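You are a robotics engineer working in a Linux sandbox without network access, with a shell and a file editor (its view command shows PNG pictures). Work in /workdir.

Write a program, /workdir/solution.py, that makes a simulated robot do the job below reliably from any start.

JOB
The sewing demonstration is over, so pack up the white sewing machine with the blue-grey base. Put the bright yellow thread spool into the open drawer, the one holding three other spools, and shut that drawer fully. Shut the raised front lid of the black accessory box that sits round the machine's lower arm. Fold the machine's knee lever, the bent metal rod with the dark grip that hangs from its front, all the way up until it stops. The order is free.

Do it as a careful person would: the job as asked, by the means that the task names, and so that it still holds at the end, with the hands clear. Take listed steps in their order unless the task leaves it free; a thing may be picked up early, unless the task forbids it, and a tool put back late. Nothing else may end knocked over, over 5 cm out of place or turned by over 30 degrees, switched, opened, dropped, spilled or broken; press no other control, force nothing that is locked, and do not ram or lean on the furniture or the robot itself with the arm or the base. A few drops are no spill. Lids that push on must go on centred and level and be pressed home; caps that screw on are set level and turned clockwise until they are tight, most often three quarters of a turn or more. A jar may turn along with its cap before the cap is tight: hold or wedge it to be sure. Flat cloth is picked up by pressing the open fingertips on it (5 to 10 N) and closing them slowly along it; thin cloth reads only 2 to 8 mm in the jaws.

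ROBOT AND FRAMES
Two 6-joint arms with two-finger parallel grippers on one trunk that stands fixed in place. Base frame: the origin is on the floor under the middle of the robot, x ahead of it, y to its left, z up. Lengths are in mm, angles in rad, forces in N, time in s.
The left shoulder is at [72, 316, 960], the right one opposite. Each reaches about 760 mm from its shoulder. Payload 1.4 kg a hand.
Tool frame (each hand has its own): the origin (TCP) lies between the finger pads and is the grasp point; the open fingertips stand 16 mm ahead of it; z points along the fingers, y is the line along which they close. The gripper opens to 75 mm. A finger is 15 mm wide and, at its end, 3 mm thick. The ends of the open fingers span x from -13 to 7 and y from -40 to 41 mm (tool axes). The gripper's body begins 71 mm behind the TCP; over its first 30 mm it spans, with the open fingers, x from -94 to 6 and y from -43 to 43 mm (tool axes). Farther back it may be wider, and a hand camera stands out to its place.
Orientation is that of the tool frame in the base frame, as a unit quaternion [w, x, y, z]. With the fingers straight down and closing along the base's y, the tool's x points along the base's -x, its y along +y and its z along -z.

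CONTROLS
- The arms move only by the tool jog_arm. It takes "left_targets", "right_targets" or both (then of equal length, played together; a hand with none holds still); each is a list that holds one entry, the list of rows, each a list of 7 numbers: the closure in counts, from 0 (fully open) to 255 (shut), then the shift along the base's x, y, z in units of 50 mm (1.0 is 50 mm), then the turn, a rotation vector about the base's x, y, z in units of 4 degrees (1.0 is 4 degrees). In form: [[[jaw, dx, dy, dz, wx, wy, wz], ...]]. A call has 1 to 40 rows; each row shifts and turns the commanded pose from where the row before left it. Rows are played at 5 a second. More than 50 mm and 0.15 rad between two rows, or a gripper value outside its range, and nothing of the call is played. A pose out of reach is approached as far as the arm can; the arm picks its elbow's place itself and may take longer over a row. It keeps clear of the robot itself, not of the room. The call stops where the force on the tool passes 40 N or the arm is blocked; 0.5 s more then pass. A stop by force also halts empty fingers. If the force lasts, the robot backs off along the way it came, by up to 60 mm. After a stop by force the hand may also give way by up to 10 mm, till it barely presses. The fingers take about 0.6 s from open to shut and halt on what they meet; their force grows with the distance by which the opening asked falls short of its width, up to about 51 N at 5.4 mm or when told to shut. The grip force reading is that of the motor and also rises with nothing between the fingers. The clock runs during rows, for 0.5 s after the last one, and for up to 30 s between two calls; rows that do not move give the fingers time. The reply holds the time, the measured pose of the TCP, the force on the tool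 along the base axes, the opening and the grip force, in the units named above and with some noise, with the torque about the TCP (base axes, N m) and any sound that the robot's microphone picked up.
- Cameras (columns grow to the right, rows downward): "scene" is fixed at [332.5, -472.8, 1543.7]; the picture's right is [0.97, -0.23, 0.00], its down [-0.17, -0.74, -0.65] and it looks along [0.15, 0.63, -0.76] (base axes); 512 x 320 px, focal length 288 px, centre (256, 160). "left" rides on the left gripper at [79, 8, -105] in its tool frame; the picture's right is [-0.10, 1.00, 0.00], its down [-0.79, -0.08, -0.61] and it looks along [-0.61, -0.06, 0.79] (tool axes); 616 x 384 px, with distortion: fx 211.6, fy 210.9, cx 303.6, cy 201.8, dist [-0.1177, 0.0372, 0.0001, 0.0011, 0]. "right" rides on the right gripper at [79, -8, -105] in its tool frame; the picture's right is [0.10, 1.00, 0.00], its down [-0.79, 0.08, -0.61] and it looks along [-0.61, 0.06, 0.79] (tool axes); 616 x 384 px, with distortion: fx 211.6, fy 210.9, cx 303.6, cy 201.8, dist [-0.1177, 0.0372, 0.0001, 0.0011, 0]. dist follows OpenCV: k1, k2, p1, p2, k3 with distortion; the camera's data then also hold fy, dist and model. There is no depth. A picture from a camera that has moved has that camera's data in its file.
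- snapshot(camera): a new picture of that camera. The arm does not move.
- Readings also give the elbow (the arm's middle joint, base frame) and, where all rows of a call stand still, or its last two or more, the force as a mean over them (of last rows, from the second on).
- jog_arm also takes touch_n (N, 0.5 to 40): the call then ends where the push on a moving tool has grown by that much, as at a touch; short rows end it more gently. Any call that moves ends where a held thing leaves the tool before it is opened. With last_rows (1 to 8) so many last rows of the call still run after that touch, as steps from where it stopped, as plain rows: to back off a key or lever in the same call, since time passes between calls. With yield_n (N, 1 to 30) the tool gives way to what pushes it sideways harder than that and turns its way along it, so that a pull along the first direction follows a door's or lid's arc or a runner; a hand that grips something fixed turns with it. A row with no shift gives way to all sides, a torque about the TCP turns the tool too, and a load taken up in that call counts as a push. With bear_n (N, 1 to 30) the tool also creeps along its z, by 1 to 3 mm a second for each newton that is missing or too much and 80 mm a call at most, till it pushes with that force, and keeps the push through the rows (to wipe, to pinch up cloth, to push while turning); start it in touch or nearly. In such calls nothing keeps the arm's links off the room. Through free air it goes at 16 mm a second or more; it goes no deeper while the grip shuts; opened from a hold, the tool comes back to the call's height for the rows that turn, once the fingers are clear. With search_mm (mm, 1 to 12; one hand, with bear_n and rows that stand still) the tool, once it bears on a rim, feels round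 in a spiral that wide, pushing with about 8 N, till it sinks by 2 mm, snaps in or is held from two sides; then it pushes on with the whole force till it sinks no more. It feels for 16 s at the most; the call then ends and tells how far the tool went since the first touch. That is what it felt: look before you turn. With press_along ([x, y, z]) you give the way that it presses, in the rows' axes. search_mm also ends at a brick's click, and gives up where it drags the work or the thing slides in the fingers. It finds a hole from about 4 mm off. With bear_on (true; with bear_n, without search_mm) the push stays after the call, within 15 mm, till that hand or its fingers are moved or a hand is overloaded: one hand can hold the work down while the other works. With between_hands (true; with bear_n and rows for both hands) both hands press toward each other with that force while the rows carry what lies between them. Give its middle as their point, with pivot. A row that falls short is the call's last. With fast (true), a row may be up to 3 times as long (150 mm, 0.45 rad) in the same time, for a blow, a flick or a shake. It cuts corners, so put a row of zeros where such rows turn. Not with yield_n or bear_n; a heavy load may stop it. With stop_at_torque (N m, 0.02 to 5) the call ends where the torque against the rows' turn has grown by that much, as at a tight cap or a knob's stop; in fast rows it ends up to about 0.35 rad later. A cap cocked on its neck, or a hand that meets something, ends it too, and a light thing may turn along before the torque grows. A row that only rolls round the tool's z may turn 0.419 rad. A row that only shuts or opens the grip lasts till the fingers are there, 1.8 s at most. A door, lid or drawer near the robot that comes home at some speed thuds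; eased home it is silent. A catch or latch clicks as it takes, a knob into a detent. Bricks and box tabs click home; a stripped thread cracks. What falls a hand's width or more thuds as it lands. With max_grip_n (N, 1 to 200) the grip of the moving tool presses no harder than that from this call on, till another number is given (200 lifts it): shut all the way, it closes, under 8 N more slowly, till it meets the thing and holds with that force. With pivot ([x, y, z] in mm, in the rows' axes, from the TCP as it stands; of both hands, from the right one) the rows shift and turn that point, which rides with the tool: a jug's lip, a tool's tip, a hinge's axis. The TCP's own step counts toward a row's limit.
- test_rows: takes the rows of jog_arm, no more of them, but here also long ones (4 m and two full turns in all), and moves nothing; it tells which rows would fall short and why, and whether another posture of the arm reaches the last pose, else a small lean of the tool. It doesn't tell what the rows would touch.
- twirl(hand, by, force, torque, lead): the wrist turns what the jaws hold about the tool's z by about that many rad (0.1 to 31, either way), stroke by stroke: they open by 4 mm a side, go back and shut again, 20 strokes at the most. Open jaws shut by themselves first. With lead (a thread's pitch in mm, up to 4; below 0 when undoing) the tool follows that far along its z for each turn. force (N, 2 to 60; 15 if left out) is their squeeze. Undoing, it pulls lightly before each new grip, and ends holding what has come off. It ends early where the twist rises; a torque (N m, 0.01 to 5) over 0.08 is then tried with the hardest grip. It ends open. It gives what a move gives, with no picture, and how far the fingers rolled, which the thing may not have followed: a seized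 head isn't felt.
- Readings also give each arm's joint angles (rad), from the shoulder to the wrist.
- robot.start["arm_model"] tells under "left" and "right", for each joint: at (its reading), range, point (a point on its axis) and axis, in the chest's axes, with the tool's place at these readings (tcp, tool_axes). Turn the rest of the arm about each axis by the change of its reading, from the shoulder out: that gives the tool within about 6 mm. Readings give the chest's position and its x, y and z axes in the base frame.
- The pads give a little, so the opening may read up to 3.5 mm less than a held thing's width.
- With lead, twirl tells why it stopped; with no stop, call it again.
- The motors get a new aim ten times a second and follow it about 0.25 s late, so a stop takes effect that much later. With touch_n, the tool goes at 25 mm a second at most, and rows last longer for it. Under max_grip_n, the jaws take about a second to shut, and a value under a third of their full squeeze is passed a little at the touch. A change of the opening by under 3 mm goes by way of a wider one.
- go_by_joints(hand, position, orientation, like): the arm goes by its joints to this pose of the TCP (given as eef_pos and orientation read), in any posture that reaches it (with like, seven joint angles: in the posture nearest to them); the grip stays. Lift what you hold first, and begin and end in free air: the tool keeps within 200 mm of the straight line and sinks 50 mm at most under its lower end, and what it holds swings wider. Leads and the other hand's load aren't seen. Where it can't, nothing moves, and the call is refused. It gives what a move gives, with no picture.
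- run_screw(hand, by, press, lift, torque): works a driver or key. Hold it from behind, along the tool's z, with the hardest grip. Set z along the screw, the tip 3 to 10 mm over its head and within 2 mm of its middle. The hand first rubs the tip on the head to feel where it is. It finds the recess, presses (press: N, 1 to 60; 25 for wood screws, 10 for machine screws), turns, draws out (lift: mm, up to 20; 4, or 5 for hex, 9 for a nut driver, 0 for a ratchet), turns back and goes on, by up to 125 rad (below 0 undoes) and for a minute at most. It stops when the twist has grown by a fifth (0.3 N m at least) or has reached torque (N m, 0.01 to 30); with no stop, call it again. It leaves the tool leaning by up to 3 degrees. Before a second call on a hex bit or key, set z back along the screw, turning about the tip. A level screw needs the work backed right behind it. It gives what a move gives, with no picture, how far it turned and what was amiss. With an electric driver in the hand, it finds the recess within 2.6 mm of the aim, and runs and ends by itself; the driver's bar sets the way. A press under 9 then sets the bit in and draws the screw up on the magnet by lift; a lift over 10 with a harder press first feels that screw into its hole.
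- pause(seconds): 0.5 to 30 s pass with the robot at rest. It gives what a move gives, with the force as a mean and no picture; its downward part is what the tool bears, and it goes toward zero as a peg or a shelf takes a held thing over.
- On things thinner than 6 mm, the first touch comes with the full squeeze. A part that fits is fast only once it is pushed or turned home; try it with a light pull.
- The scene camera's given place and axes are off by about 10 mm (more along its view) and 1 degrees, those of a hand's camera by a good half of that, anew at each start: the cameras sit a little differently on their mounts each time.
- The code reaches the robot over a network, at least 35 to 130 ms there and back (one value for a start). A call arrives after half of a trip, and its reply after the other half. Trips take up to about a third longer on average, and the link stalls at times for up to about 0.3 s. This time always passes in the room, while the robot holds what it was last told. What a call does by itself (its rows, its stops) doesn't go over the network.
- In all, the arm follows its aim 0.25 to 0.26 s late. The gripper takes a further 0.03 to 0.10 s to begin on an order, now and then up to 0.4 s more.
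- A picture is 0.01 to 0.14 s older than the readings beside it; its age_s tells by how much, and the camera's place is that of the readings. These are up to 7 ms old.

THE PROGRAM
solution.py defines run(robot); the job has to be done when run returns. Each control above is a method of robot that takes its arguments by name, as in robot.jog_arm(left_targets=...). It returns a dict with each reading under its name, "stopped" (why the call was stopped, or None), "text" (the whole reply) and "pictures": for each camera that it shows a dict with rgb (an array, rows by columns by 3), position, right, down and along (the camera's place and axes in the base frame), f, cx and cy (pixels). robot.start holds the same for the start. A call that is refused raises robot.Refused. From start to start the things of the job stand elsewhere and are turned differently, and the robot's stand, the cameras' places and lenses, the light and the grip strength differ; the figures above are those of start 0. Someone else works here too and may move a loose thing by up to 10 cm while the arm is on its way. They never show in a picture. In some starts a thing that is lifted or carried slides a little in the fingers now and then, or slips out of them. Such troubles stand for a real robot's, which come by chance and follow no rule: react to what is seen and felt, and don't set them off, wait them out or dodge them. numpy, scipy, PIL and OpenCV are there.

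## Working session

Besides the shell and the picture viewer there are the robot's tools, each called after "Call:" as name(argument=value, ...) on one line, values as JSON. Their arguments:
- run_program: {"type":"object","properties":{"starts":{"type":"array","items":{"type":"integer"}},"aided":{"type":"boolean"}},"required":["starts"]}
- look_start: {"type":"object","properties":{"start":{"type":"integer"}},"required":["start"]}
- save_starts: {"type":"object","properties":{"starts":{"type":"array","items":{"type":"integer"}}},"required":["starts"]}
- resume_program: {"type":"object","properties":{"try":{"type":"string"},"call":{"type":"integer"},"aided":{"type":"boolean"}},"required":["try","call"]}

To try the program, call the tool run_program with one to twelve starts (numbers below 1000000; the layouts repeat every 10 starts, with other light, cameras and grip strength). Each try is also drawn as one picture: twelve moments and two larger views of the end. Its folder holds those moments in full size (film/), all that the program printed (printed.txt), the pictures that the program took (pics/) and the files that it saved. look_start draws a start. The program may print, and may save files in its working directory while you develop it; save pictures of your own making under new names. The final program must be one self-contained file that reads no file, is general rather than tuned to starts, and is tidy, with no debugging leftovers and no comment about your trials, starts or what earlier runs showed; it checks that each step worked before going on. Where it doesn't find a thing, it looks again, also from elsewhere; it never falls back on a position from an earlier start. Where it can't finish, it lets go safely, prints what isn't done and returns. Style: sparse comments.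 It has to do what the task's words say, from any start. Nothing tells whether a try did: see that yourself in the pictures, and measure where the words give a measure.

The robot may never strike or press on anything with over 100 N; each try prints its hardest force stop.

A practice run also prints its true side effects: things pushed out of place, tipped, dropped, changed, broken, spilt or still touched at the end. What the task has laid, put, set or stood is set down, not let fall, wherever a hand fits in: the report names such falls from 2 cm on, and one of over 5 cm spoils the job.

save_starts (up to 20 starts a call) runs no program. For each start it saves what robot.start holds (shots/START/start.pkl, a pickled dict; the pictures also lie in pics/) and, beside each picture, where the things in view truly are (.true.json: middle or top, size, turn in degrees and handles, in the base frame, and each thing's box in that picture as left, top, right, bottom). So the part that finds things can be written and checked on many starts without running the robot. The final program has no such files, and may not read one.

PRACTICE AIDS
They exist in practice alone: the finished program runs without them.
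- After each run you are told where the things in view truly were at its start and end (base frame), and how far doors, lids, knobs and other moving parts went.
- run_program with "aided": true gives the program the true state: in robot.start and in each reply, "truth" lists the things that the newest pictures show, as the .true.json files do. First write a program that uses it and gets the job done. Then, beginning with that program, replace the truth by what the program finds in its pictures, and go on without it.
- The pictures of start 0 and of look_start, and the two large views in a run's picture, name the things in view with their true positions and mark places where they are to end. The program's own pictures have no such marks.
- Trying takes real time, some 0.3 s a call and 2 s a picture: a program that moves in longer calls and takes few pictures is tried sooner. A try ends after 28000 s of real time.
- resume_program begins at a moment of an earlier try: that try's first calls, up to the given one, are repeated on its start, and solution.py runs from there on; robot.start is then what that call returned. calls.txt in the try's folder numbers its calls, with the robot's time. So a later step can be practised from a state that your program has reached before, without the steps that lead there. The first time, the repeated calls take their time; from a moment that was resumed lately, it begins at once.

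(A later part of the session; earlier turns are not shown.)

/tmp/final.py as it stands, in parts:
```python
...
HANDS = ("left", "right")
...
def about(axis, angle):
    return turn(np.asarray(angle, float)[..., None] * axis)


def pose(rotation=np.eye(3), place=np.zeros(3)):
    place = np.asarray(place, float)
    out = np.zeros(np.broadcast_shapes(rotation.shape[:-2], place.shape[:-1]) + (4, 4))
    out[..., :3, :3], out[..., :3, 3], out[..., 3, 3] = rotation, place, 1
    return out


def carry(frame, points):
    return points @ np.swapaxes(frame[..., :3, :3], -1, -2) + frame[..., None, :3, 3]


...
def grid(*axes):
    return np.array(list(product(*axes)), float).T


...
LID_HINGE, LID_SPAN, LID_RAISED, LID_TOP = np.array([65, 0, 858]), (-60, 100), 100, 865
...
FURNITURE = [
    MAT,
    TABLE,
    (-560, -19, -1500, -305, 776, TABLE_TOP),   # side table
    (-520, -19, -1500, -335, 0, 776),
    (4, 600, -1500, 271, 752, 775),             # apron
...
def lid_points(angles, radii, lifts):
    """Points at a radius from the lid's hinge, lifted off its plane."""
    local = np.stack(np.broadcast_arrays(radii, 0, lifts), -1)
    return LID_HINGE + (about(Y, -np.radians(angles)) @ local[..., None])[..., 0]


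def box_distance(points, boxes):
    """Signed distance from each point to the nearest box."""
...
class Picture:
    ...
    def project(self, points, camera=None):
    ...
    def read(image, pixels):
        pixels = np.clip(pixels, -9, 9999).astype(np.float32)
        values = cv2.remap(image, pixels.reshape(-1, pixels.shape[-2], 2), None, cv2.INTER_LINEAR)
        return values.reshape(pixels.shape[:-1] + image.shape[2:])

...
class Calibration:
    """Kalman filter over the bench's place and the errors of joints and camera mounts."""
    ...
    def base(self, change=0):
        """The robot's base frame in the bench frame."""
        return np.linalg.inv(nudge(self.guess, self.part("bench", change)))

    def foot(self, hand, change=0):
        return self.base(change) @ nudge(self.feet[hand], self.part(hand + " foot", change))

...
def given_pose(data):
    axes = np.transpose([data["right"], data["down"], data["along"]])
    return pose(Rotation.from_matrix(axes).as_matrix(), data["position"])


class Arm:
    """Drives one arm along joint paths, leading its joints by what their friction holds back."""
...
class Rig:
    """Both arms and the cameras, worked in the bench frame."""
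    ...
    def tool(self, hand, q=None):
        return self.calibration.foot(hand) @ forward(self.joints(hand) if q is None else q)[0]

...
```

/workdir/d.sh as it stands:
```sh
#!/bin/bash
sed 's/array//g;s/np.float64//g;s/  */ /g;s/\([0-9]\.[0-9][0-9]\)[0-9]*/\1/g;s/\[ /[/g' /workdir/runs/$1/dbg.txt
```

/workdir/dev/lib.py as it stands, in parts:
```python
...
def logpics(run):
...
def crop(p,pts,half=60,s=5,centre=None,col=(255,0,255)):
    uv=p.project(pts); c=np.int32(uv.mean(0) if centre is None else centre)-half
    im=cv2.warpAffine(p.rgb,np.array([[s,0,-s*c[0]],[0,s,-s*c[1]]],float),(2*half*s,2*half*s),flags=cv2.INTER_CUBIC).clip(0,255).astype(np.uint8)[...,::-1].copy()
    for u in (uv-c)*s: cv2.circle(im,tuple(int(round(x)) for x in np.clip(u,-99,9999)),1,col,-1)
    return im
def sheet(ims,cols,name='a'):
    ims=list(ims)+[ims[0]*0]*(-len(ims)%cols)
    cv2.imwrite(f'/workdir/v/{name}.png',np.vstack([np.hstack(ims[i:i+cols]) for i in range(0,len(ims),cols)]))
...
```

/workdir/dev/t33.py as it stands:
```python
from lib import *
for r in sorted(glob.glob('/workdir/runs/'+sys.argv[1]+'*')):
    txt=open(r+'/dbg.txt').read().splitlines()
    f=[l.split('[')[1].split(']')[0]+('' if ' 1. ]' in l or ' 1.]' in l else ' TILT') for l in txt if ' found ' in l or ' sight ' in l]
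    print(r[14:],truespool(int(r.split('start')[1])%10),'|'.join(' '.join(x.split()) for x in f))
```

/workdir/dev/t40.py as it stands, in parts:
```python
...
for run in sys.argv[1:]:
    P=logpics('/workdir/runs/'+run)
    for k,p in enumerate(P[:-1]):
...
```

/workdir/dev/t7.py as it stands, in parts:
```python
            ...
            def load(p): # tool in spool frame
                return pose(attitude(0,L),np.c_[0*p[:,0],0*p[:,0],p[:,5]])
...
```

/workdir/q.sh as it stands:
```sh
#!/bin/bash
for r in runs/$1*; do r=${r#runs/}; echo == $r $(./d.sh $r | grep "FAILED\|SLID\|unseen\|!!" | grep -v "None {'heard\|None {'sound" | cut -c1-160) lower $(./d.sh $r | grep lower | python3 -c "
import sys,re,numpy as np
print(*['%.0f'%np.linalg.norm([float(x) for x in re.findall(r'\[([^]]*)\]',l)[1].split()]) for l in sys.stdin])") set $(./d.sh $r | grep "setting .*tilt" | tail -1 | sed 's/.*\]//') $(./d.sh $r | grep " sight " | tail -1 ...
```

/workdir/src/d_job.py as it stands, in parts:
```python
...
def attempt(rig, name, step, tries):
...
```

Call:
run_program(starts=[4000,4001,4002,4003,4004,4005,4006,4007,4008,4009])

```text
start 4000: the program ran to its end; ended at 368 s after 191 calls; force stops 0; side effects: none; picture: runs/019_start4000/film.png
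truly, at the start (base frame, mm): thread spool middle [436.0, 347.0, 833.0], turned 179.0 degrees; notions drawer top [523.0, 213.0, 634.0], turned -45.0 degrees; notions drawer middle [520.0, 210.0, 665.0], slid to 150.0 (shut 0.0, open 270.0); accessory box front lid middle [548.0, 268.0, 875.0], turned to 100.0 degrees (shut 0.0, open 100.0); folding knee lever arm middle [688.0, 91.0, 851.0], turned to -0.0 degrees (shut 0.0, open 80.0); blind stitch box lid middle [162.0, 664.0, 917.0], turned -45.0 degrees; buttonhole kit box lid middle [138.0, 685.0, 864.0], turned -45.0 degrees; lamp holder middle [317.0, 659.0, 850.0], turned -45.0 degrees; safety glasses middle [389.0, 565.0, 818.0], turned -142.0 degrees; needle bar middle [284.0, 796.0, 942.0], slid to 0.1 (shut -2.0, open 27.0); wrench socket middle [438.0, 631.0, 824.0], turned -45.0 degrees; wrench socket middle [452.0, 616.0, 824.0], turned -45.0 degrees; leather offcut middle [481.0, 431.0, 812.0], turned -45.0 degrees; wrench socket middle [464.0, 628.0, 824.0], turned -45.0 degrees; wrench socket middle [476.0, 640.0, 824.0], turned -45.0 degrees; socket holder middle [467.0, 660.0, 812.0], turned -45.0 degrees
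truly, at the end (base frame, mm): notions drawer middle [626.0, 316.0, 665.0], slid to -0.0 (shut 0.0, open 270.0); accessory box front lid middle [567.0, 288.0, 863.0], turned to -0.0 degrees (shut 0.0, open 100.0); folding knee lever arm middle [712.0, 116.0, 893.0], turned to 80.0 degrees (shut 0.0, open 80.0); thread take-up lever middle [546.0, 332.0, 1061.0], slid to 0.1 (shut -2.0, open 30.0); thread tension dial middle [550.0, 385.0, 1045.0], turned to 90.0 degrees (shut 0.0, open 180.0); clamp lamp shade middle [439.0, 486.0, 1264.0], turned to 0.0 degrees (shut -30.0, open 30.0); needle bar middle [582.0, 354.0, 953.0], slid to 0.1 (shut -2.0, open 28.0); leather offcut middle [481.0, 432.0, 812.0], turned -45.0 degrees; presser foot middle [589.0, 362.0, 918.0], slid to -0.0 (shut 0.0, open 12.0); leather patch middle [483.0, 431.0, 809.0], turned -45.0 degrees; safety glasses middle [389.0, 565.0, 818.0], turned -142.0 degrees; blind stitch box lid middle [162.0, 664.0, 917.0], turned -45.0 degrees; stitch width slider middle [645.0, 210.0, 1033.0], slid to 0.0 (shut 0.0, open 62.0); bobbin cover lid middle [618.0, 317.0, 889.0], turned to -0.0 degrees (shut 0.0, open 110.0); accessory box middle [608.0, 327.0, 842.0], turned -45.0 degrees; lamp holder middle [317.0, 659.0, 850.0], turned -45.0 degrees
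truly, parts that move: notions drawer slides from 0 (shut) to 270 (open) mm: 150 at the start, -0 to 262.4 on the way, -0 at the end; accessory box front lid turns from 0 (shut) to 100 (open) degrees: 100 at the start, -0 to 100 on the way, -0 at the end; folding knee lever arm turns from 0 (shut) to 80 (open) degrees: -0 at the start, -0 to 80 on the way, 80 at the end; needle bar slides from -2 (shut) to 27 (open) mm: 0.1 at the start, 0.1 to 0.1 on the way, 0.1 at the end; thread take-up lever slides from -2 (shut) to 30 (open) mm: 0.1 at the start, 0.1 to 0.1 on the way, 0.1 at the end; thread tension dial turns from 0 (shut) to 180 (open) degrees: 90 at the start, 90 to 90 on the way, 90 at the end; clamp lamp shade turns from -30 (shut) to 30 (open) degrees: 0 at the start, 0 to 0 on the way, 0 at the end; needle bar slides from -2 (shut) to 28 (open) mm: 0.1 at the start, 0.1 to 0.1 on the way, 0.1 at the end

start 4001: the program ran to its end; ended at 387 s after 184 calls; force stops 0; side effects: none; picture: runs/019_start4001/film.png
truly, at the start (base frame, mm): thread spool middle [743.0, 10.0, 833.0], turned 0.0 degrees; notions drawer middle [716.0, -219.0, 665.0], slid to 150.0 (shut 0.0, open 270.0); accessory box front lid middle [777.0, -199.0, 875.0], turned to 100.0 degrees (shut 0.0, open 100.0); folding knee lever arm middle [751.0, -422.0, 851.0], turned to -0.0 degrees (shut 0.0, open 80.0); knee lever middle [606.0, -422.0, 657.0], turned to -0.0 degrees (shut 0.0, open 12.0); blind stitch box middle [784.0, 355.0, 912.0], turned -90.0 degrees; button thread spool middle [710.0, -262.0, 656.0], turned -90.0 degrees; tape measure middle [670.0, -130.0, 667.0], turned -80.0 degrees; button thread spool middle [700.0, -210.0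, 656.0], turned -90.0 degrees; blind stitch box lid middle [784.0, 355.0, 917.0], turned -90.0 degrees; buttonhole kit box lid middle [782.0, 387.0, 864.0], turned -90.0 degrees; buttonhole kit box middle [782.0, 387.0, 859.0], turned -90.0 degrees; button thread spool middle [720.0, -314.0, 656.0], turned -90.0 degrees; stitch width slider middle [804.0, -309.0, 1033.0], slid to 0.0 (shut 0.0, open 62.0)
truly, at the end (base frame, mm): thread spool middle [888.0, -197.0, 659.0], turned 24.0 degrees; notions drawer top [870.0, -219.0, 634.0], turned -90.0 degrees; notions drawer middle [866.0, -219.0, 665.0], slid to -0.0 (shut 0.0, open 270.0); accessory box front lid middle [804.0, -198.0, 863.0], turned to -0.0 degrees (shut 0.0, open 100.0); folding knee lever arm middle [786.0, -422.0, 893.0], turned to 79.9 degrees (shut 0.0, open 80.0); knee lever middle [570.0, -422.0, 1001.0], turned to -0.0 degrees (shut 0.0, open 12.0)
truly, parts that move: notions drawer slides from 0 (shut) to 270 (open) mm: 150 at the start, -0 to 247.8 on the way, -0 at the end; accessory box front lid turns from 0 (shut) to 100 (open) degrees: 100 at the start, -0 to 100 on the way, -0 at the end; folding knee lever arm turns from 0 (shut) to 80 (open) degrees: -0 at the start, -0 to 80 on the way, 79.9 at the end; knee lever turns from 0 (shut) to 12 (open) degrees: -0 at the start, -0 to -0 on the way, -0 at the end; stitch width slider slides from 0 (shut) to 62 (open) mm: 0 at the start, 0 to 0 on the way, 0 at the end; stitch length lever turns from 0 (shut) to 56 (open) degrees: 0 at the start, 0 to 0.1 on the way, 0.1 at the end; bobbin cover lid turns from 0 (shut) to 110 (open) degrees: -0 at the start, -0 to -0 on the way, -0 at the end; needle bar slides from -2 (shut) to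 28 (open) mm: 0.1 at the start, 0.1 to 0.1 on the way, 0.1 at the end

start 4002: the program ran to its end; ended at 411 s after 196 calls; force stops 0; side effects: none; picture: runs/019_start4002/film.png
truly, at the start (base frame, mm): thread spool middle [699.0, 173.0, 833.0], turned 154.0 degrees; notions drawer top [670.0, 31.0, 634.0], turned -90.0 degrees; notions drawer middle [666.0, 31.0, 665.0], slid to 150.0 (shut 0.0, open 270.0); accessory box front lid middle [727.0, 51.0, 875.0], turned to 100.0 degrees (shut 0.0, open 100.0); folding knee lever arm middle [701.0, -172.0, 851.0], turned to -0.0 degrees (shut 0.0, open 80.0); knee lever middle [556.0, -172.0, 657.0], turned to -0.0 degrees (shut 0.0, open 12.0); leather strap middle [580.0, -565.0, 801.0], turned -86.0 degrees; repair ticket middle [734.0, -385.0, 801.0], its own corners [[682.0, -353.0, 800.0], [687.0, -423.0, 800.0], [787.0, -416.0, 800.0], [782.0, -346.0, 800.0]], 100% lying open; tape measure middle [620.0, 120.0, 667.0], turned -80.0 degrees; leather strap middle [575.0, -625.0, 801.0], turned -95.0 degrees; leather offcut middle [795.0, 215.0, 812.0], turned -90.0 degrees; leather patch middle [796.0, 213.0, 809.0], turned -90.0 degrees; full bobbin middle [710.0, -578.0, 809.0], turned -90.0 degrees; leather tab middle [560.0, -685.0, 801.0], turned -83.0 degrees; button thread spool middle [670.0, -64.0, 656.0], turned -90.0 degrees; button thread spool middle [650.0, 40.0, 656.0], turned -90.0 degrees
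truly, at the end (base frame, mm): notions drawer middle [816.0, 31.0, 665.0], slid to -0.0 (shut 0.0, open 270.0); accessory box front lid middle [753.0, 52.0, 863.0], turned to -0.0 degrees (shut 0.0, open 100.0); folding knee lever arm middle [735.0, -172.0, 893.0], turned to 80.0 degrees (shut 0.0, open 80.0); knee lever middle [518.0, -171.0, 1001.0], turned to -0.0 degrees (shut 0.0, open 12.0)
truly, parts that move: notions drawer slides from 0 (shut) to 270 (open) mm: 150 at the start, -0 to 254.6 on the way, -0 at the end; accessory box front lid turns from 0 (shut) to 100 (open) degrees: 100 at the start, -0 to 100 on the way, -0 at the end; folding knee lever arm turns from 0 (shut) to 80 (open) degrees: -0 at the start, -0 to 80 on the way, 80 at the end; knee lever turns from 0 (shut) to 12 (open) degrees: -0 at the start, -0 to -0 on the way, -0 at the end; clutch knob turns from 0 (shut) to 60 (open) degrees: 0 at the start, 0 to 0 on the way, 0 at the end; hand wheel turns from 0 (shut) to 360 (open) degrees: 0 at the start, 0 to 0 on the way, 0 at the end; stitch length lever turns from 0 (shut) to 56 (open) degrees: 0 at the start, 0 to 0.1 on the way, 0.1 at the end; stitch width slider slides from 0 (shut) to 62 (open) mm: 0 at the start, 0 to 0 on the way, 0 at the end

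start 4003: the program ran to its end; ended at 422 s after 196 calls; force stops 0; side effects: none; picture: runs/019_start4003/film.png
truly, at the start (base frame, mm): thread spool middle [489.0, 297.0, 833.0], turned -54.0 degrees; notions drawer top [593.0, 142.0, 634.0], turned -45.0 degrees; notions drawer middle [590.0, 139.0, 665.0], slid to 150.0 (shut 0.0, open 270.0); accessory box front lid middle [619.0, 197.0, 875.0], turned to 100.0 degrees (shut 0.0, open 100.0); folding knee lever arm middle [758.0, 20.0, 851.0], turned to -0.0 degrees (shut 0.0, open 80.0); blind stitch box lid middle [233.0, 593.0, 917.0], turned -45.0 degrees; buttonhole kit box lid middle [209.0, 614.0, 864.0], turned -45.0 degrees; lamp holder middle [387.0, 588.0, 850.0], turned -45.0 degrees; needle bar middle [355.0, 725.0, 942.0], slid to 0.1 (shut -2.0, open 27.0); safety glasses middle [460.0, 494.0, 818.0], turned -142.0 degrees; wrench socket middle [495.0, 574.0, 824.0], turned -45.0 degrees; divided tub middle [74.0, 781.0, 872.0], turned -45.0 degrees; wrench socket middle [509.0, 560.0, 824.0], turned -45.0 degrees; wrench socket middle [506.0, 586.0, 824.0], turned -45.0 degrees; sealed foot pack middle [441.0, 750.0, 891.0], turned -45.0 degrees; hemmer foot middle [259.0, 827.0, 875.0], turned -45.0 degrees
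truly, at the end (base frame, mm): notions drawer middle [696.0, 245.0, 665.0], slid to -0.0 (shut 0.0, open 270.0); accessory box front lid middle [640.0, 216.0, 863.0], turned to -0.0 degrees (shut 0.0, open 100.0); folding knee lever arm middle [787.0, 46.0, 893.0], turned to 80.0 degrees (shut 0.0, open 80.0); blind stitch box lid middle [233.0, 593.0, 917.0], turned -45.0 degrees; buttonhole kit box lid middle [209.0, 614.0, 864.0], turned -45.0 degrees; lamp holder middle [387.0, 588.0, 850.0], turned -45.0 degrees; clamp lamp shade middle [510.0, 415.0, 1264.0], turned to 0.0 degrees (shut -30.0, open 30.0); safety glasses middle [460.0, 494.0, 818.0], turned -142.0 degrees; leather offcut middle [553.0, 360.0, 812.0], turned -45.0 degrees; thread tension dial middle [622.0, 313.0, 1045.0], turned to 90.0 degrees (shut 0.0, open 180.0); thread take-up lever middle [618.0, 260.0, 1061.0], slid to 0.1 (shut -2.0, open 30.0); leather patch middle [555.0, 359.0, 809.0], turned -45.0 degrees; socket holder middle [538.0, 589.0, 812.0], turned -45.0 degrees; sealed foot pack middle [441.0, 750.0, 891.0], turned -45.0 degrees; needle bar middle [654.0, 282.0, 953.0], slid to 0.1 (shut -2.0, open 28.0)
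truly, parts that move: notions drawer slides from 0 (shut) to 270 (open) mm: 150 at the start, -0 to 261.7 on the way, -0 at the end; accessory box front lid turns from 0 (shut) to 100 (open) degrees: 100 at the start, -0 to 100 on the way, -0 at the end; folding knee lever arm turns from 0 (shut) to 80 (open) degrees: -0 at the start, -0 to 80 on the way, 80 at the end; needle bar slides from -2 (shut) to 27 (open) mm: 0.1 at the start, 0.1 to 0.1 on the way, 0.1 at the end; clamp lamp shade turns from -30 (shut) to 30 (open) degrees: 0 at the start, 0 to 0 on the way, 0 at the end; thread tension dial turns from 0 (shut) to 180 (open) degrees: 90 at the start, 90 to 90 on the way, 90 at the end; stitch width slider slides from 0 (shut) to 62 (open) mm: 0 at the start, 0 to 0 on the way, 0 at the end; needle bar slides from -2 (shut) to 28 (open) mm: 0.1 at the start, 0.1 to 0.1 on the way, 0.1 at the end

start 4004: the program ran to its end; ended at 400 s after 188 calls; force stops 0; side effects: none; picture: runs/019_start4004/film.png
truly, at the start (base frame, mm): thread spool middle [556.0, 130.0, 833.0], turned 55.0 degrees; notions drawer top [593.0, 71.0, 634.0], turned -45.0 degrees; notions drawer middle [590.0, 68.0, 665.0], slid to 150.0 (shut 0.0, open 270.0); accessory box front lid middle [619.0, 126.0, 875.0], turned to 100.0 degrees (shut 0.0, open 100.0); folding knee lever arm middle [758.0, -51.0, 851.0], turned to -0.0 degrees (shut 0.0, open 80.0); safety glasses middle [460.0, 423.0, 818.0], turned -142.0 degrees; leather offcut middle [552.0, 290.0, 812.0], turned -45.0 degrees; lamp holder middle [387.0, 518.0, 850.0], turned -45.0 degrees; blind stitch box lid middle [233.0, 523.0, 917.0], turned -45.0 degrees; leather patch middle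 [554.0, 289.0, 809.0], turned -45.0 degrees; buttonhole kit box lid middle [209.0, 544.0, 864.0], turned -45.0 degrees; wrench socket middle [495.0, 503.0, 824.0], turned -45.0 degrees; wrench socket middle [506.0, 515.0, 824.0], turned -45.0 degrees; wrench socket middle [518.0, 527.0, 824.0], turned -45.0 degrees; socket holder middle [538.0, 518.0, 812.0], turned -45.0 degrees; wrench socket middle [530.0, 538.0, 824.0], turned -45.0 degrees
truly, at the end (base frame, mm): notions drawer middle [696.0, 175.0, 665.0], slid to -0.0 (shut 0.0, open 270.0); accessory box front lid middle [640.0, 144.0, 863.0], turned to -0.0 degrees (shut 0.0, open 100.0); folding knee lever arm middle [782.0, -25.0, 893.0], turned to 80.0 degrees (shut 0.0, open 80.0); blind stitch box lid middle [233.0, 523.0, 917.0], turned -45.0 degrees; buttonhole kit box lid middle [209.0, 544.0, 864.0], turned -45.0 degrees; lamp holder middle [387.0, 518.0, 850.0], turned -45.0 degrees; safety glasses middle [460.0, 423.0, 818.0], turned -142.0 degrees; sealed foot pack middle [441.0, 679.0, 891.0], turned -45.0 degrees; divided tub middle [74.0, 711.0, 872.0], turned -45.0 degrees; hemmer foot middle [259.0, 757.0, 875.0], turned -45.0 degrees; wrench socket middle [495.0, 503.0, 824.0], turned -45.0 degrees; clamp lamp shade middle [510.0, 344.0, 1264.0], turned to 0.0 degrees (shut -30.0, open 30.0); small parts bag middle [276.0, 774.0, 880.0]; wrench socket middle [506.0, 515.0, 824.0], turned -45.0 degrees; open polythene bag middle [461.0, 697.0, 890.0]; wrench socket middle [523.0, 475.0, 824.0], turned -45.0 degrees
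truly, parts that move: notions drawer slides from 0 (shut) to 270 (open) mm: 150 at the start, -0 to 260.9 on the way, -0 at the end; accessory box front lid turns from 0 (shut) to 100 (open) degrees: 100 at the start, -0 to 100 on the way, -0 at the end; folding knee lever arm turns from 0 (shut) to 80 (open) degrees: -0 at the start, -0 to 80 on the way, 80 at the end; knee lever turns from 0 (shut) to 12 (open) degrees: -0 at the start, -0 to -0 on the way, -0 at the end; stitch width slider slides from 0 (shut) to 62 (open) mm: 0 at the start, 0 to 0 on the way, 0 at the end; needle bar slides from -2 (shut) to 28 (open) mm: 0.1 at the start, 0.1 to 0.1 on the way, 0.1 at the end; presser foot slides from 0 (shut) to 12 (open) mm: -0 at the start, -0 to -0 on the way, -0 at the end; bobbin cover lid turns from 0 (shut) to 110 (open) degrees: -0 at the start, -0 to -0 on the way, -0 at the end

start 4005: the program ran to its end; ended at 387 s after 189 calls; force stops 0; side effects: none; picture: runs/019_start4005/film.png
truly, at the start (base frame, mm): thread spool middle [753.0, 12.0, 833.0], turned -90.0 degrees; notions drawer top [720.0, -219.0, 634.0], turned -90.0 degrees; notions drawer middle [716.0, -219.0, 665.0], slid to 150.0 (shut 0.0, open 270.0); accessory box front lid middle [777.0, -199.0, 875.0], turned to 100.0 degrees (shut 0.0, open 100.0); folding knee lever arm middle [751.0, -422.0, 851.0], turned to -0.0 degrees (shut 0.0, open 80.0); knee lever middle [606.0, -422.0, 657.0], turned to -0.0 degrees (shut 0.0, open 12.0); button thread spool middle [710.0, -262.0, 656.0], turned -90.0 degrees; tape measure middle [670.0, -130.0, 667.0], turned -80.0 degrees; button thread spool middle [700.0, -210.0, 656.0], turned -90.0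 degrees; blind stitch box middle [784.0, 355.0, 912.0], turned -90.0 degrees; blind stitch box lid middle [784.0, 355.0, 917.0], turned -90.0 degrees; buttonhole kit box lid middle [782.0, 387.0, 864.0], turned -90.0 degrees; button thread spool middle [720.0, -314.0, 656.0], turned -90.0 degrees; buttonhole kit box middle [782.0, 387.0, 859.0], turned -90.0 degrees; stitch width slider middle [804.0, -309.0, 1033.0], slid to 0.0 (shut 0.0, open 62.0)
truly, at the end (base frame, mm): thread spool middle [899.0, -208.0, 659.0], turned -77.0 degrees; notions drawer middle [866.0, -219.0, 665.0], slid to -0.0 (shut 0.0, open 270.0); accessory box front lid middle [805.0, -199.0, 863.0], turned to -0.0 degrees (shut 0.0, open 100.0); folding knee lever arm middle [788.0, -422.0, 893.0], turned to 80.0 degrees (shut 0.0, open 80.0); knee lever middle [572.0, -423.0, 1001.0], turned to -0.0 degrees (shut 0.0, open 12.0)
truly, parts that move: notions drawer slides from 0 (shut) to 270 (open) mm: 150 at the start, -0 to 253.5 on the way, -0 at the end; accessory box front lid turns from 0 (shut) to 100 (open) degrees: 100 at the start, -0 to 100 on the way, -0 at the end; folding knee lever arm turns from 0 (shut) to 80 (open) degrees: -0 at the start, -0 to 80 on the way, 80 at the end; knee lever turns from 0 (shut) to 12 (open) degrees: -0 at the start, -0 to -0 on the way, -0 at the end; stitch width slider slides from 0 (shut) to 62 (open) mm: 0 at the start, 0 to 0 on the way, 0 at the end; stitch length lever turns from 0 (shut) to 56 (open) degrees: 0 at the start, 0 to 0.1 on the way, 0.1 at the end; hand wheel turns from 0 (shut) to 360 (open) degrees: 0 at the start, 0 to 0 on the way, 0 at the end; clutch knob turns from 0 (shut) to 60 (open) degrees: 0 at the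 start, 0 to 0 on the way, 0 at the end

start 4006: the program ran to its end; ended at 374 s after 189 calls; force stops 0; side effects: none; picture: runs/019_start4006/film.png
truly, at the start (base frame, mm): thread spool middle [489.0, 347.0, 833.0], turned -178.0 degrees; notions drawer top [593.0, 213.0, 634.0], turned -45.0 degrees; notions drawer middle [590.0, 210.0, 665.0], slid to 150.0 (shut 0.0, open 270.0); accessory box front lid middle [619.0, 268.0, 875.0], turned to 100.0 degrees (shut 0.0, open 100.0); folding knee lever arm middle [758.0, 91.0, 851.0], turned to -0.0 degrees (shut 0.0, open 80.0); blind stitch box middle [233.0, 664.0, 912.0], turned -45.0 degrees; blind stitch box lid middle [233.0, 664.0, 917.0], turned -45.0 degrees; buttonhole kit box lid middle [209.0, 685.0, 864.0], turned -45.0 degrees; lamp holder middle [387.0, 659.0, 850.0], turned -45.0 degrees; safety glasses middle [460.0, 565.0, 818.0], turned -142.0 degrees; leather offcut middle [552.0, 431.0, 812.0], turned -45.0 degrees; leather patch middle [554.0, 430.0, 809.0], turned -45.0 degrees; divided tub middle [74.0, 852.0, 872.0], turned -45.0 degrees; socket holder middle [538.0, 660.0, 812.0], turned -45.0 degrees; sealed foot pack middle [441.0, 820.0, 891.0], turned -45.0 degrees; wrench socket middle [553.0, 703.0, 824.0], turned -45.0 degrees
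truly, at the end (base frame, mm): notions drawer middle [696.0, 316.0, 665.0], slid to -0.0 (shut 0.0, open 270.0); accessory box front lid middle [638.0, 287.0, 863.0], turned to -0.0 degrees (shut 0.0, open 100.0); folding knee lever arm middle [783.0, 116.0, 893.0], turned to 80.0 degrees (shut 0.0, open 80.0); blind stitch box lid middle [233.0, 664.0, 917.0], turned -45.0 degrees; clamp lamp shade middle [510.0, 486.0, 1264.0], turned to 0.0 degrees (shut -30.0, open 30.0); buttonhole kit box lid middle [209.0, 685.0, 864.0], turned -45.0 degrees; safety glasses middle [460.0, 565.0, 818.0], turned -142.0 degrees; thread tension dial middle [621.0, 384.0, 1045.0], turned to 90.0 degrees (shut 0.0, open 180.0); thread take-up lever middle [617.0, 331.0, 1061.0], slid to 0.1 (shut -2.0, open 30.0); lamp holder middle [387.0, 659.0, 850.0], turned -45.0 degrees; leather offcut middle [552.0, 431.0, 812.0], turned -45.0 degrees; leather patch middle [554.0, 430.0, 809.0], turned -45.0 degrees; needle bar middle [652.0, 353.0, 953.0], slid to 0.1 (shut -2.0, open 28.0); presser foot middle [660.0, 362.0, 918.0], slid to -0.0 (shut 0.0, open 12.0); presser foot lever middle [688.0, 388.0, 975.0], turned to -0.0 degrees (shut 0.0, open 75.0)
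truly, parts that move: notions drawer slides from 0 (shut) to 270 (open) mm: 150 at the start, -0 to 262.8 on the way, -0 at the end; accessory box front lid turns from 0 (shut) to 100 (open) degrees: 100 at the start, -0 to 100 on the way, -0 at the end; folding knee lever arm turns from 0 (shut) to 80 (open) degrees: -0 at the start, -0 to 80 on the way, 80 at the end; clamp lamp shade turns from -30 (shut) to 30 (open) degrees: 0 at the start, 0 to 0 on the way, 0 at the end; needle bar slides from -2 (shut) to 28 (open) mm: 0.1 at the start, 0.1 to 0.1 on the way, 0.1 at the end; presser foot slides from 0 (shut) to 12 (open) mm: -0 at the start, -0 to -0 on the way, -0 at the end; stitch width slider slides from 0 (shut) to 62 (open) mm: 0 at the start, 0 to 0 on the way, 0 at the end; bobbin cover lid turns from 0 (shut) to 110 (open) degrees: -0 at the start, -0 to -0 on the way, -0 at the end

start 4007: the program ran to its end; ended at 396 s after 181 calls; force stops 0; side effects: none; picture: runs/019_start4007/film.png
truly, at the start (base frame, mm): thread spool middle [743.0, -17.0, 833.0], turned 107.0 degrees; notions drawer top [720.0, -219.0, 634.0], turned -90.0 degrees; notions drawer middle [716.0, -219.0, 665.0], slid to 150.0 (shut 0.0, open 270.0); accessory box front lid middle [777.0, -199.0, 875.0], turned to 100.0 degrees (shut 0.0, open 100.0); folding knee lever arm middle [751.0, -422.0, 851.0], turned to -0.0 degrees (shut 0.0, open 80.0); knee lever middle [606.0, -422.0, 657.0], turned to -0.0 degrees (shut 0.0, open 12.0); tape measure middle [670.0, -130.0, 667.0], turned -80.0 degrees; button thread spool middle [710.0, -262.0, 656.0], turned -90.0 degrees; button thread spool middle [700.0, -210.0, 656.0], turned -90.0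 degrees; blind stitch box middle [784.0, 355.0, 912.0], turned -90.0 degrees; blind stitch box lid middle [784.0, 355.0, 917.0], turned -90.0 degrees; buttonhole kit box lid middle [782.0, 387.0, 864.0], turned -90.0 degrees; button thread spool middle [720.0, -314.0, 656.0], turned -90.0 degrees; buttonhole kit box middle [782.0, 387.0, 859.0], turned -90.0 degrees; stitch width slider middle [804.0, -309.0, 1033.0], slid to 0.0 (shut 0.0, open 62.0)
truly, at the end (base frame, mm): thread spool middle [901.0, -190.0, 659.0], turned 119.0 degrees; notions drawer top [870.0, -219.0, 634.0], turned -90.0 degrees; notions drawer middle [866.0, -219.0, 665.0], slid to -0.0 (shut 0.0, open 270.0); accessory box front lid middle [804.0, -198.0, 863.0], turned to -0.0 degrees (shut 0.0, open 100.0); folding knee lever arm middle [785.0, -421.0, 893.0], turned to 80.0 degrees (shut 0.0, open 80.0); knee lever middle [569.0, -421.0, 1001.0], turned to -0.0 degrees (shut 0.0, open 12.0)
truly, parts that move: notions drawer slides from 0 (shut) to 270 (open) mm: 150 at the start, -0 to 244.7 on the way, -0 at the end; accessory box front lid turns from 0 (shut) to 100 (open) degrees: 100 at the start, -0 to 100 on the way, -0 at the end; folding knee lever arm turns from 0 (shut) to 80 (open) degrees: -0 at the start, -0 to 80 on the way, 80 at the end; knee lever turns from 0 (shut) to 12 (open) degrees: -0 at the start, -0 to -0 on the way, -0 at the end; stitch width slider slides from 0 (shut) to 62 (open) mm: 0 at the start, 0 to 0 on the way, 0 at the end; stitch length lever turns from 0 (shut) to 56 (open) degrees: 0 at the start, 0 to 0.1 on the way, 0.1 at the end; hand wheel turns from 0 (shut) to 360 (open) degrees: 0 at the start, 0 to 0 on the way, 0 at the end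; clutch knob turns from 0 (shut) to 60 (open) degrees: 0 at the start, 0 to 0 on the way, 0 at the end

start 4008: the program ran to its end; ended at 370 s after 170 calls; force stops 0; side effects: none; picture: runs/019_start4008/film.png
truly, at the start (base frame, mm): thread spool middle [743.0, -54.0, 833.0], turned -17.0 degrees; notions drawer top [720.0, -219.0, 634.0], turned -90.0 degrees; notions drawer middle [716.0, -219.0, 665.0], slid to 150.0 (shut 0.0, open 270.0); accessory box front lid middle [777.0, -199.0, 875.0], turned to 100.0 degrees (shut 0.0, open 100.0); folding knee lever arm middle [751.0, -422.0, 851.0], turned to -0.0 degrees (shut 0.0, open 80.0); knee lever middle [606.0, -422.0, 657.0], turned to -0.0 degrees (shut 0.0, open 12.0); pencil middle [620.0, -230.0, 638.0], turned -87.0 degrees; button thread spool middle [710.0, -262.0, 656.0], turned -90.0 degrees; blind stitch box middle [784.0, 355.0, 912.0], turned -90.0 degrees; button thread spool middle [700.0, -210.0, 656.0], turned -90.0 degrees; tape measure middle [670.0, -130.0, 667.0], turned -80.0 degrees; blind stitch box lid middle [784.0, 355.0, 917.0], turned -90.0 degrees; buttonhole kit box lid middle [782.0, 387.0, 864.0], turned -90.0 degrees; buttonhole kit box middle [782.0, 387.0, 859.0], turned -90.0 degrees; button thread spool middle [720.0, -314.0, 656.0], turned -90.0 degrees; stitch width slider middle [804.0, -309.0, 1033.0], slid to 0.0 (shut 0.0, open 62.0)
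truly, at the end (base frame, mm): thread spool middle [903.0, -192.0, 659.0], turned 2.0 degrees; notions drawer top [870.0, -219.0, 634.0], turned -90.0 degrees; notions drawer middle [866.0, -219.0, 665.0], slid to -0.0 (shut 0.0, open 270.0); accessory box front lid middle [804.0, -199.0, 863.0], turned to -0.0 degrees (shut 0.0, open 100.0); folding knee lever arm middle [787.0, -422.0, 893.0], turned to 80.0 degrees (shut 0.0, open 80.0); knee lever middle [571.0, -422.0, 1001.0], turned to -0.0 degrees (shut 0.0, open 12.0)
truly, parts that move: notions drawer slides from 0 (shut) to 270 (open) mm: 150 at the start, -0 to 247.9 on the way, -0 at the end; accessory box front lid turns from 0 (shut) to 100 (open) degrees: 100 at the start, -0 to 100 on the way, -0 at the end; folding knee lever arm turns from 0 (shut) to 80 (open) degrees: -0 at the start, -0 to 80 on the way, 80 at the end; knee lever turns from 0 (shut) to 12 (open) degrees: -0 at the start, -0 to -0 on the way, -0 at the end; stitch width slider slides from 0 (shut) to 62 (open) mm: 0 at the start, 0 to 0 on the way, 0 at the end; stitch length lever turns from 0 (shut) to 56 (open) degrees: 0 at the start, 0 to 0.1 on the way, 0.1 at the end; hand wheel turns from 0 (shut) to 360 (open) degrees: 0 at the start, 0 to 0 on the way, 0 at the end; bobbin cover lid turns from 0 (shut) to 110 (open) degrees: -0 at the start, -0 to -0 on the way, -0 at the end

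start 4009: the program ran to its end; ended at 406 s after 202 calls; force stops 0; side effects: none; picture: runs/019_start4009/film.png
truly, at the start (base frame, mm): thread spool middle [689.0, 122.0, 833.0], turned -103.0 degrees; notions drawer top [670.0, 31.0, 634.0], turned -90.0 degrees; notions drawer middle [666.0, 31.0, 665.0], slid to 150.0 (shut 0.0, open 270.0); accessory box front lid middle [727.0, 51.0, 875.0], turned to 100.0 degrees (shut 0.0, open 100.0); folding knee lever arm middle [701.0, -172.0, 851.0], turned to -0.0 degrees (shut 0.0, open 80.0); knee lever middle [556.0, -172.0, 657.0], turned to -0.0 degrees (shut 0.0, open 12.0); leather strap middle [580.0, -565.0, 801.0], turned -86.0 degrees; repair ticket middle [734.0, -385.0, 801.0], its own corners [[682.0, -353.0, 800.0], [687.0, -423.0, 800.0], [787.0, -416.0, 800.0], [782.0, -346.0, 800.0]], 100% lying open; tape measure middle [620.0, 120.0, 667.0], turned -80.0 degrees; leather strap middle [575.0, -625.0, 801.0], turned -95.0 degrees; leather offcut middle [795.0, 215.0, 812.0], turned -90.0 degrees; pencil middle [570.0, 20.0, 638.0], turned -87.0 degrees; leather patch middle [796.0, 213.0, 809.0], turned -90.0 degrees; leather tab middle [560.0, -685.0, 801.0], turned -83.0 degrees; button thread spool middle [670.0, -64.0, 656.0], turned -90.0 degrees; button thread spool middle [650.0, 40.0, 656.0], turned -90.0 degrees
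truly, at the end (base frame, mm): notions drawer middle [816.0, 31.0, 665.0], slid to -0.0 (shut 0.0, open 270.0); accessory box front lid middle [753.0, 52.0, 863.0], turned to -0.0 degrees (shut 0.0, open 100.0); folding knee lever arm middle [734.0, -172.0, 893.0], turned to 80.0 degrees (shut 0.0, open 80.0); knee lever middle [517.0, -171.0, 1001.0], turned to -0.0 degrees (shut 0.0, open 12.0); leather strap middle [580.0, -565.0, 801.0], turned -86.0 degrees
truly, parts that move: notions drawer slides from 0 (shut) to 270 (open) mm: 150 at the start, -0 to 256.8 on the way, -0 at the end; accessory box front lid turns from 0 (shut) to 100 (open) degrees: 100 at the start, -0 to 100 on the way, -0 at the end; folding knee lever arm turns from 0 (shut) to 80 (open) degrees: -0 at the start, -0 to 80 on the way, 80 at the end; knee lever turns from 0 (shut) to 12 (open) degrees: -0 at the start, -0 to -0 on the way, -0 at the end; clutch knob turns from 0 (shut) to 60 (open) degrees: 0 at the start, 0 to 0 on the way, 0 at the end; hand wheel turns from 0 (shut) to 360 (open) degrees: 0 at the start, 0 to 0 on the way, 0 at the end; stitch length lever turns from 0 (shut) to 56 (open) degrees: 0 at the start, 0 to 0.1 on the way, 0.1 at the end; stitch width slider slides from 0 (shut) to 62 (open) mm: 0 at the start, 0 to 0 on the way, 0 at the end
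```

```bash
cd /workdir; cp -r src dev/src_v019; ./q.sh 019; for r in runs/019*; do r=${r#runs/}; echo $r $(./d.sh $r | sed -n '/STEP shutting the lid/,/STEP folding/p' | grep "press\|gap" | sed 's/^[0-9]* //;s/press //' | tail -7 | cut -c1-80) $(./d.sh $r | grep " hold " | cut -d' ' -f2-); done; cd dev; python3 t33.py 019
```

```text
== 019_start4000 lower 1 1 1 1 1 1 1 4 set 13.99 tilt 0.03 sight [-84.2 75.3 658.7] [0. 0. 1.] -2.90
== 019_start4001 lower 1 1 3 1 1 1 1 1 set 5.85 tilt 20.67 sight [-80.3 22. 658.6] [0. 0. 1.] 12.23
== 019_start4002 lower 1 1 0 1 2 1 1 1 set 13.11 tilt 5.87 sight [-42.5 -25.5 660.4] [0. 0. 1.] -0.73
== 019_start4003 lower 1 1 1 1 1 0 1 2 set 13.99 tilt 0.00 sight [-94.1 75.3 657.5] [0. 0. 1.] 6.25
== 019_start4004 lower 0 1 1 1 1 3 1 1 set 13.99 tilt 0.00 sight [-87.1 78.5 658.1] [0. 0. 1.] -2.90
== 019_start4005 lower 4 1 1 3 1 1 1 0 set 2.95 tilt 23.75 sight [-74.6 11.4 658.8] [0. 0. 1.] 13.99
== 019_start4006 lower 1 0 1 1 1 1 1 1 set 13.99 tilt 0.00 sight [-88.3 69.6 657.8] [0. 0. 1.] -3.67
== 019_start4007 69 hold [-1.5 -1.5 -3.4] 30.5 0.44 5.34 SLID lower 1 1 1 1 1 0 1 2 set 8.37 tilt 13.50 sight [-64.9 29. 661.3] [0. 0. 1.] 5.91
== 019_start4008 lower 1 1 1 1 1 1 1 3 set 9.74 tilt 10.27 sight [-66.7 26.7 661.8] [0. 0. 1.] -0.78
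== 019_start4009 lower 1 1 1 1 2 3 1 2 set 12.79 tilt 8.00 sight [-42.6 14.6 662.2] [0. 0. 1.] 1.07
019_start4000 3.8/2/15 4.0/3/16 4.1/3/18 4.3/4/20 4.6/4/22 4.5/4/24 lid gap 2.17 hold [-1.8 1.5 -2. ] 31.0 2.02 0.77 hold [-0.7 0.6 0.4] 31.0 1.10 1.11
019_start4001 5.5/1/15 5.6/1/17 5.9/2/19 5.9/1/21 6.0/1/23 6.2/2/25 lid gap 1.49 hold [-0.7 0.6 -1.6] 31.4 1.84 0.77 hold [-0.3 -3.3 1.8] 31.4 3.01 2.95
019_start4002 3.7/2/15 3.7/2/17 4.3/2/19 4.3/2/21 4.5/2/23 4.6/2/25 lid gap 1.64 hold [-1.8 -0.8 -0.4] 30.6 1.62 1.68 hold [-0.4 -1.8 1.9] 30.6 0.23 1.21
019_start4003 3.1/4/14 3.3/4/16 3.4/4/18 3.7/5/20 3.8/5/22 4.1/5/23 lid gap 0.33 hold [-0. 0.3 0.1] 31.0 6.89 0.80 hold [8. -2.4 1.1] 31.0 1.94 2.48
019_start4004 0.3/2/15 0.5/2/16 0.9/1/18 0.9/2/20 1.0/3/22 1.1/4/24 lid gap 1.95 hold [-0.5 -1. -0.2] 31.2 4.49 1.64 hold [0.1 -2.8 1.9] 31.2 1.55 2.05
019_start4005 7.0/1/15 7.4/1/17 7.5/0/19 7.6/0/21 7.7/1/23 7.9/1/24 lid gap 1.37 hold [1.5 -0.3 0.4] 31.8 0.54 1.06 hold [3.8 -2.9 2.4] 31.8 0.28 2.34
019_start4006 3.5/1/14 3.3/2/16 3.8/2/18 3.8/2/20 3.7/3/22 3.7/3/24 lid gap 0.73 hold [-0.5 -0.8 -0.2] 31.3 2.89 1.32 hold [0.1 -1.5 0.7] 31.3 0.91 1.27
019_start4007 9.2/1/16 10.3/1/17 10.8/2/18 10.9/2/20 11.1/2/22 11.5/2/23 lid gap 0.76 hold [-1.8 -2.5 1.1] 30.6 1.18 2.99 hold [-1.5 -1.5 -3.4] 30.5 0.44 5.34 SLID hold [-1.4 -1.8 -0.9] 30.5 0.39 3.54
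019_start4008 5.5/1/15 5.9/2/17 6.0/2/19 6.1/1/21 6.3/2/23 6.4/2/24 lid gap 1.40 hold [-13.2 0.4 -2.8] 31.2 15.43 4.75 hold [-2.2 -0.2 -0.2] 31.2 0.44 0.85
019_start4009 2.9/2/15 3.0/2/17 3.2/3/18 3.3/2/20 3.5/3/22 3.5/2/24 lid gap 0.95 hold [-0.3 -0.1 2.1] 30.7 1.38 1.34 hold [7.5 -1.9 1.7] 30.7 0.16 2.29
019_start4000 [ 33.8 156.1 833. ] 33.9 155.7 833.6|33.7 155.6 834.7|33.8 155.1 834.5|33.8 155.8 834.2|-84.2 75.3 658.7
019_start4001 [ 23. 229. 833.] 23.2 229.4 833.2|24.7 229.5 833.|22.6 227.3 831.4|22.9 225.8 831.9|-80.3 22. 658.6
019_start4002 [ 29. 142. 833.] 29. 141.1 833.6|26.7 142.2 834.7|26.8 142.1 834.|26.4 141.7 834.|-42.5 -25.5 660.4
019_start4003 [ 35.9 183.2 833. ] 35.7 183.2 833.3|35.4 183.6 835.2|35.4 183.8 834.7|36. 183.5 834.1|-94.1 75.3 657.5
019_start4004 [ 15.2  67.7 833. ] 10.5 67.8 837.|10.5 69.6 836.1|12.1 67.9 834.8|13.6 67.7 833.8|-87.1 78.5 658.1
019_start4005 [ 33. 231. 833.] 33.5 231.3 833.|32.7 230.5 832.2|32.6 228. 831.4|33.6 227.6 830.9|-74.6 11.4 658.8
019_start4006 [ 21.3 168.6 833. ] 22.1 169.3 832.7|21.1 168.6 834.4|19.9 169.5 834.8|20.3 169.1 834.3|-88.3 69.6 657.8
019_start4007 [ 23. 202. 833.] 22.9 202.7 833.6|22.6 202. 833.1|22.6 200.2 833.2|20.4 197.6 830.3|-64.9 29. 661.3
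019_start4008 [ 23. 165. 833.] 23.1 165. 833.4|22.3 164.8 833.5|20.7 162.5 832.6|20.8 163.6 831.8|-66.7 26.7 661.8
019_start4009 [ 19.  91. 833.] 15.7 90. 836.5|14.4 92.3 836.3|15.9 91.2 834.9|17.3 90.4 834.1|-42.6 14.6 662.2
```

```bash
cd /workdir/dev; ls; grep -l "truerig" *.py | xargs wc -l; cat t34.py
```

```text
ba.pkl
ba.py
base_body.py
eba.py
ed.py
errm.py
errs.pkl
errs.txt
fing.npy
fing.py
fing2.py
gauge.py
gt.py
inject1.py
inject2.py
kin.py
lib.py
logger.py
m.pkl
map.pkl
map_small.pkl
o2.py
ortho.py
probe.py
sfm.py
show.py
src_v008
src_v015
src_v019
survey_body.py
t1.py
t10.py
t11.py
t12.py
t13.py
t14.py
t15.py
t16.py
t17.py
t18.py
t19.py
t2.py
t20.py
t21.py
t22.py
t23.py
t24.py
t25.py
t26.py
t27.py
t28.py
t29.py
t3.py
t30.py
t31.py
t32.py
t33.py
t34.py
t4.py
t40.py
t41.py
t42.py
t43.py
t5.py
t6.py
t7.py
t8.py
t9.py
tomo.py
x1.py
x2.py
  55 lib.py
  12 t11.py
   8 t19.py
  12 t23.py
  16 t30.py
  15 t34.py
  18 t7.py
  11 t8.py
 147 total
import lib
from lib import *
lib.dbg=lambda *a:0
for i in map(int,sys.argv[2:]):
    rig=truerig(i); rig.room.drawer=-100; print('layout',i)
    for x in (-5,20,45,80,120):
        o=[]
        for y in (-30,40,110,150,190,230,280):
            top=MAT_TOP if x>5 and y<252 else TABLE_TOP
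            if box_distance(np.array([x,y,840.]),MACHINE+[ACCESSORY_BOX,(63,230,-255,97,808,860)])<18: o.append('     --     '); continue
            rig.room.spool=pose(place=[x,y,top+25]) if sys.argv[1]=='s' else pose(attitude(float(sys.argv[1]),86.5),[x,y,top+16])
            r={h:plan_grasp(rig,h) for h in HANDS}; h=max(HANDS,key=lambda h:r[h][1])
            g,v=r[h]; q,b=rig.solve(h,g)
            o.append('%s%3.0f c%3.0f b%2.0f'%(h[0],np.degrees(np.arccos(-g[2,2])),rig.clearance(h,q,75,rig.room.boxes(spool=False)),min(b,99)))
        print('%4d'%x,' | '.join(o))
```

```bash
cd /workdir/dev; cat > t44.py <<'EOF'
exec(open('lib.py').read())
LOG=[]
def dbg(*a): LOG.append(a)
class Rob(Fake):
    class Refused(Exception): pass
class Dry(Rig):
    def drive(self,hand,path,stride,settle=False):
        arm=self.arms[hand]; arm.joints=arm.aim=np.clip(np.array(path[-1]),*arm.limits)
        if arm.load is None and not(self.step=='lever' and arm.opening==9 and arm.jaws==0): arm.opening=arm.jaws
    def snapshot(self,name):
        p=Picture(name,self.robot.start['pictures'][name]); p.share=1; p.misfit=0
        if name in HANDS: p.pose=self.tool(name)@self.arms[name].mount
        return p
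    look=snapshot
    def press(self,hand,path,patience,lead=0):
        if self.step=='shut': T['drawer']=150
        return True
    def viewpoint(self,hand,eye,target,roll=0):
        t,v=Rig.viewpoint(self,hand,eye,target,roll); self.views.append(v); return t,v
def grip(self,opening,**k):
    self.jaws=opening; self.opening={30:31,20:9}.get(k.get('max_grip_n'),opening)
Arm.grip=grip
Calibration.fit_fingers=Calibration.fit_bench=lambda *a:1
T={}
drawer_shift=lambda p:T['drawer']
def resting_spool(p,room,rng): return room.spool if room.spool is not None else T['spool']
held_spool=lambda p,room,tool,load,rng:load
lid_looks_raised=lambda p:False
lever_angle=lambda p,room:room.lever
def reach(rig,hand,way): return -LID_TOP
st=pickle.load(open('/workdir/shots/0/start.pkl','rb'))
for a in sys.argv[1:]:
    yaw,x,y=map(float,a.split(','))
    rig=Dry(Rob(st)); R=about(Z,np.radians(yaw))
    mounts={h:a.mount for h,a in rig.arms.items()}; mounts['scene']=given_pose(st['pictures']['scene'])
    rig.calibration=Calibration(pose(R,R@[x,y,0]),{h:a.foot for h,a in rig.arms.items()},mounts)
    for h,arm in rig.arms.items(): arm.joints=np.array([np.sign(arm.foot[1,3])*.3,-0.35,1.75,1.3,np.pi/2,0]); arm.adrift=False
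    trunk=box_distance(carry(rig.calibration.base(),grid([-100,0,130],np.arange(-400,401,50),[790]).T),FURNITURE).min()
    if trunk<0: print(a,'trunk collides'); continue
    T.update(drawer=-100,spool=pose(place=[25,170,833])); LOG.clear(); rig.views=[]; out=[]
    for name,step,n in(('draw',draw_out_drawer,2),('stow',stow_spool,2),('back',put_back,1),('shut',shut_drawer,2),('lid',shut_lid,2),('lever',fold_lever,2),('park',Rig.park_both,1)):
        rig.step=name; LOG.clear(); attempt(rig,name,step,n)
        for l in LOG:
            if l[0]=='hand': out.append('%s:%s%.0f'%(name,l[1][0],l[2][l[1]][1]))
            if l[0]=='FAILED': out.append('%s!(%s)'%(name,l[1]))
        if name=='stow': out+=['%s:%s%.0f'%(k,l[1][0],l[3]) for k in('grasp','setting') for l in [l for l in LOG if l[0]==k][-1:]]
    print(a,*out,'view %.0f'%min(rig.views or[0]),flush=True)
EOF
(timeout 570 python3 t44.py 0,620,-219 0,670,-119 0,720,-69 0,720,31 0,720,-319 0,620,81 0,570,131 0,520,181 0,670,131 0,770,-219 0,770,-119 0,620,231 > /tmp/a.txt 2>&1 & timeout 570 python3 t44.py 45,520,-219 45,620,-219 45,570,-169 45,470,-269 45,420,-419 45,520,-419 45,620,-319 45,670,-219 45,570,-69 45,470,-169 90,300,-600 22,600,-150 -45,700,200 > /tmp/b.txt 2>&1; wait); cat /tmp/a.txt /tmp/b.txt
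```

```text
0,620,-219 draw:r12 grasp:r12 setting:r9 shut:r4 lid:r20 lever:r17 view 39
0,670,-119 draw:r12 grasp:l10 setting:l1 shut:r11 lid:r20 lever:r17 view 25
Not done: lid (neither hand gets there).
0,720,-69 draw:r9 stow!(no grasp lets the hand into the drawer) grasp:r11 setting:r10 shut:r20 lid:r-20 lid!(neither hand gets there) lid:r-20 lid!(neither hand gets there) lever:r17 view 25
Not done: lid (neither hand gets there).
0,720,31 draw:r7 grasp:l11 setting:l6 shut:l19 lid:l-69 lid!(neither hand gets there) lid:l-69 lid!(neither hand gets there) lever:r16 view 29
0,720,-319 draw:r10 grasp:r11 setting:r9 shut:r18 lid:r19 lever:r17 view 31
0,620,81 trunk collides
0,570,131 trunk collides
0,520,181 trunk collides
0,670,131 trunk collides
Not done: lid (neither hand gets there).
0,770,-219 draw:r7 grasp:r6 setting:r6 shut:r19 lid:r-92 lid!(neither hand gets there) lid:r-92 lid!(neither hand gets there) lever:r17 view 32
Not done: stow (no grasp lets the hand into the drawer).
Not done: lid (neither hand gets there).
0,770,-119 draw:r5 stow!(no grasp lets the hand into the drawer) stow!(no grasp lets the hand into the drawer) grasp:l-2 setting:l12 shut:r14 lid:r-175 lid!(neither hand gets there) lid:r-175 lid!(neither hand gets there) lever:r17 view 20
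0,620,231 trunk collides
45,520,-219 draw:l12 grasp:l12 setting:l13 shut:l17 lid:l20 lever:l17 view 34
45,620,-219 draw:l12 grasp:l12 setting:l13 shut:l21 lid:l20 lever:l17 view 34
45,570,-169 draw:l12 grasp:l12 setting:l13 shut:l20 lid:l20 lever:l17 view 37
45,470,-269 draw:l12 grasp:l12 setting:l13 shut:r18 lid:l20 lever:r17 view 32
45,420,-419 draw:r12 grasp:r12 setting:r10 shut:r21 lid:r20 lever:r17 view 33
45,520,-419 draw:l12 grasp:l12 setting:l13 shut:l16 lid:l19 lever:r14 view 22
45,620,-319 draw:l12 grasp:l12 setting:l13 shut:l20 lid:l19 lever:l6 view 28
45,670,-219 draw:l12 grasp:l12 setting:l13 shut:l22 lid:l20 lever:l17 view 33
45,570,-69 draw:l12 grasp:l12 setting:l13 shut:l16 lid:l20 lever:l17 view 39
45,470,-169 draw:l12 grasp:l12 setting:l13 shut:l1 lid:l20 lever:l17 view 36
90,300,-600 trunk collides
22,600,-150 draw:l12 grasp:l12 setting:l13 shut:l17 lid:l20 lever:l15 view 32
-45,700,200 trunk collides
```

```bash
cd /workdir/dev; cat > t45.py <<'EOF'
from lib import *
ims=[]
for run in ('019_start4002','019_start4001'):
    P=logpics('/workdir/runs/'+run)
    ks=[k for k,p in enumerate(P) if p.d['room']['lid']>45 and p.opening<3][-2:]
    for k in ks:
        p=P[k]; pts=np.vstack([lid_points(100,r,5)+y*Y for r in(24,) for y in range(-60,101,20)])
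        im=crop(p,pts,110,3.7 and 4)[::-1,::-1].copy(); uv=p.project(pts); c=np.int32(uv.mean(0))-110
        for u,y in zip(880-(uv-c)*4,range(-60,101,20)):
            cv2.circle(im,tuple(int(x) for x in u),3,(255,0,255),-1); cv2.putText(im,str(y),(int(u[0])-10,int(u[1])+60),0,.5,(0,255,255),1)
        ims.append((255*(im[220:660]/255)**.6).astype(np.uint8))
sheet(ims,2)
EOF
python3 t45.py
```

```text
(no output)
```

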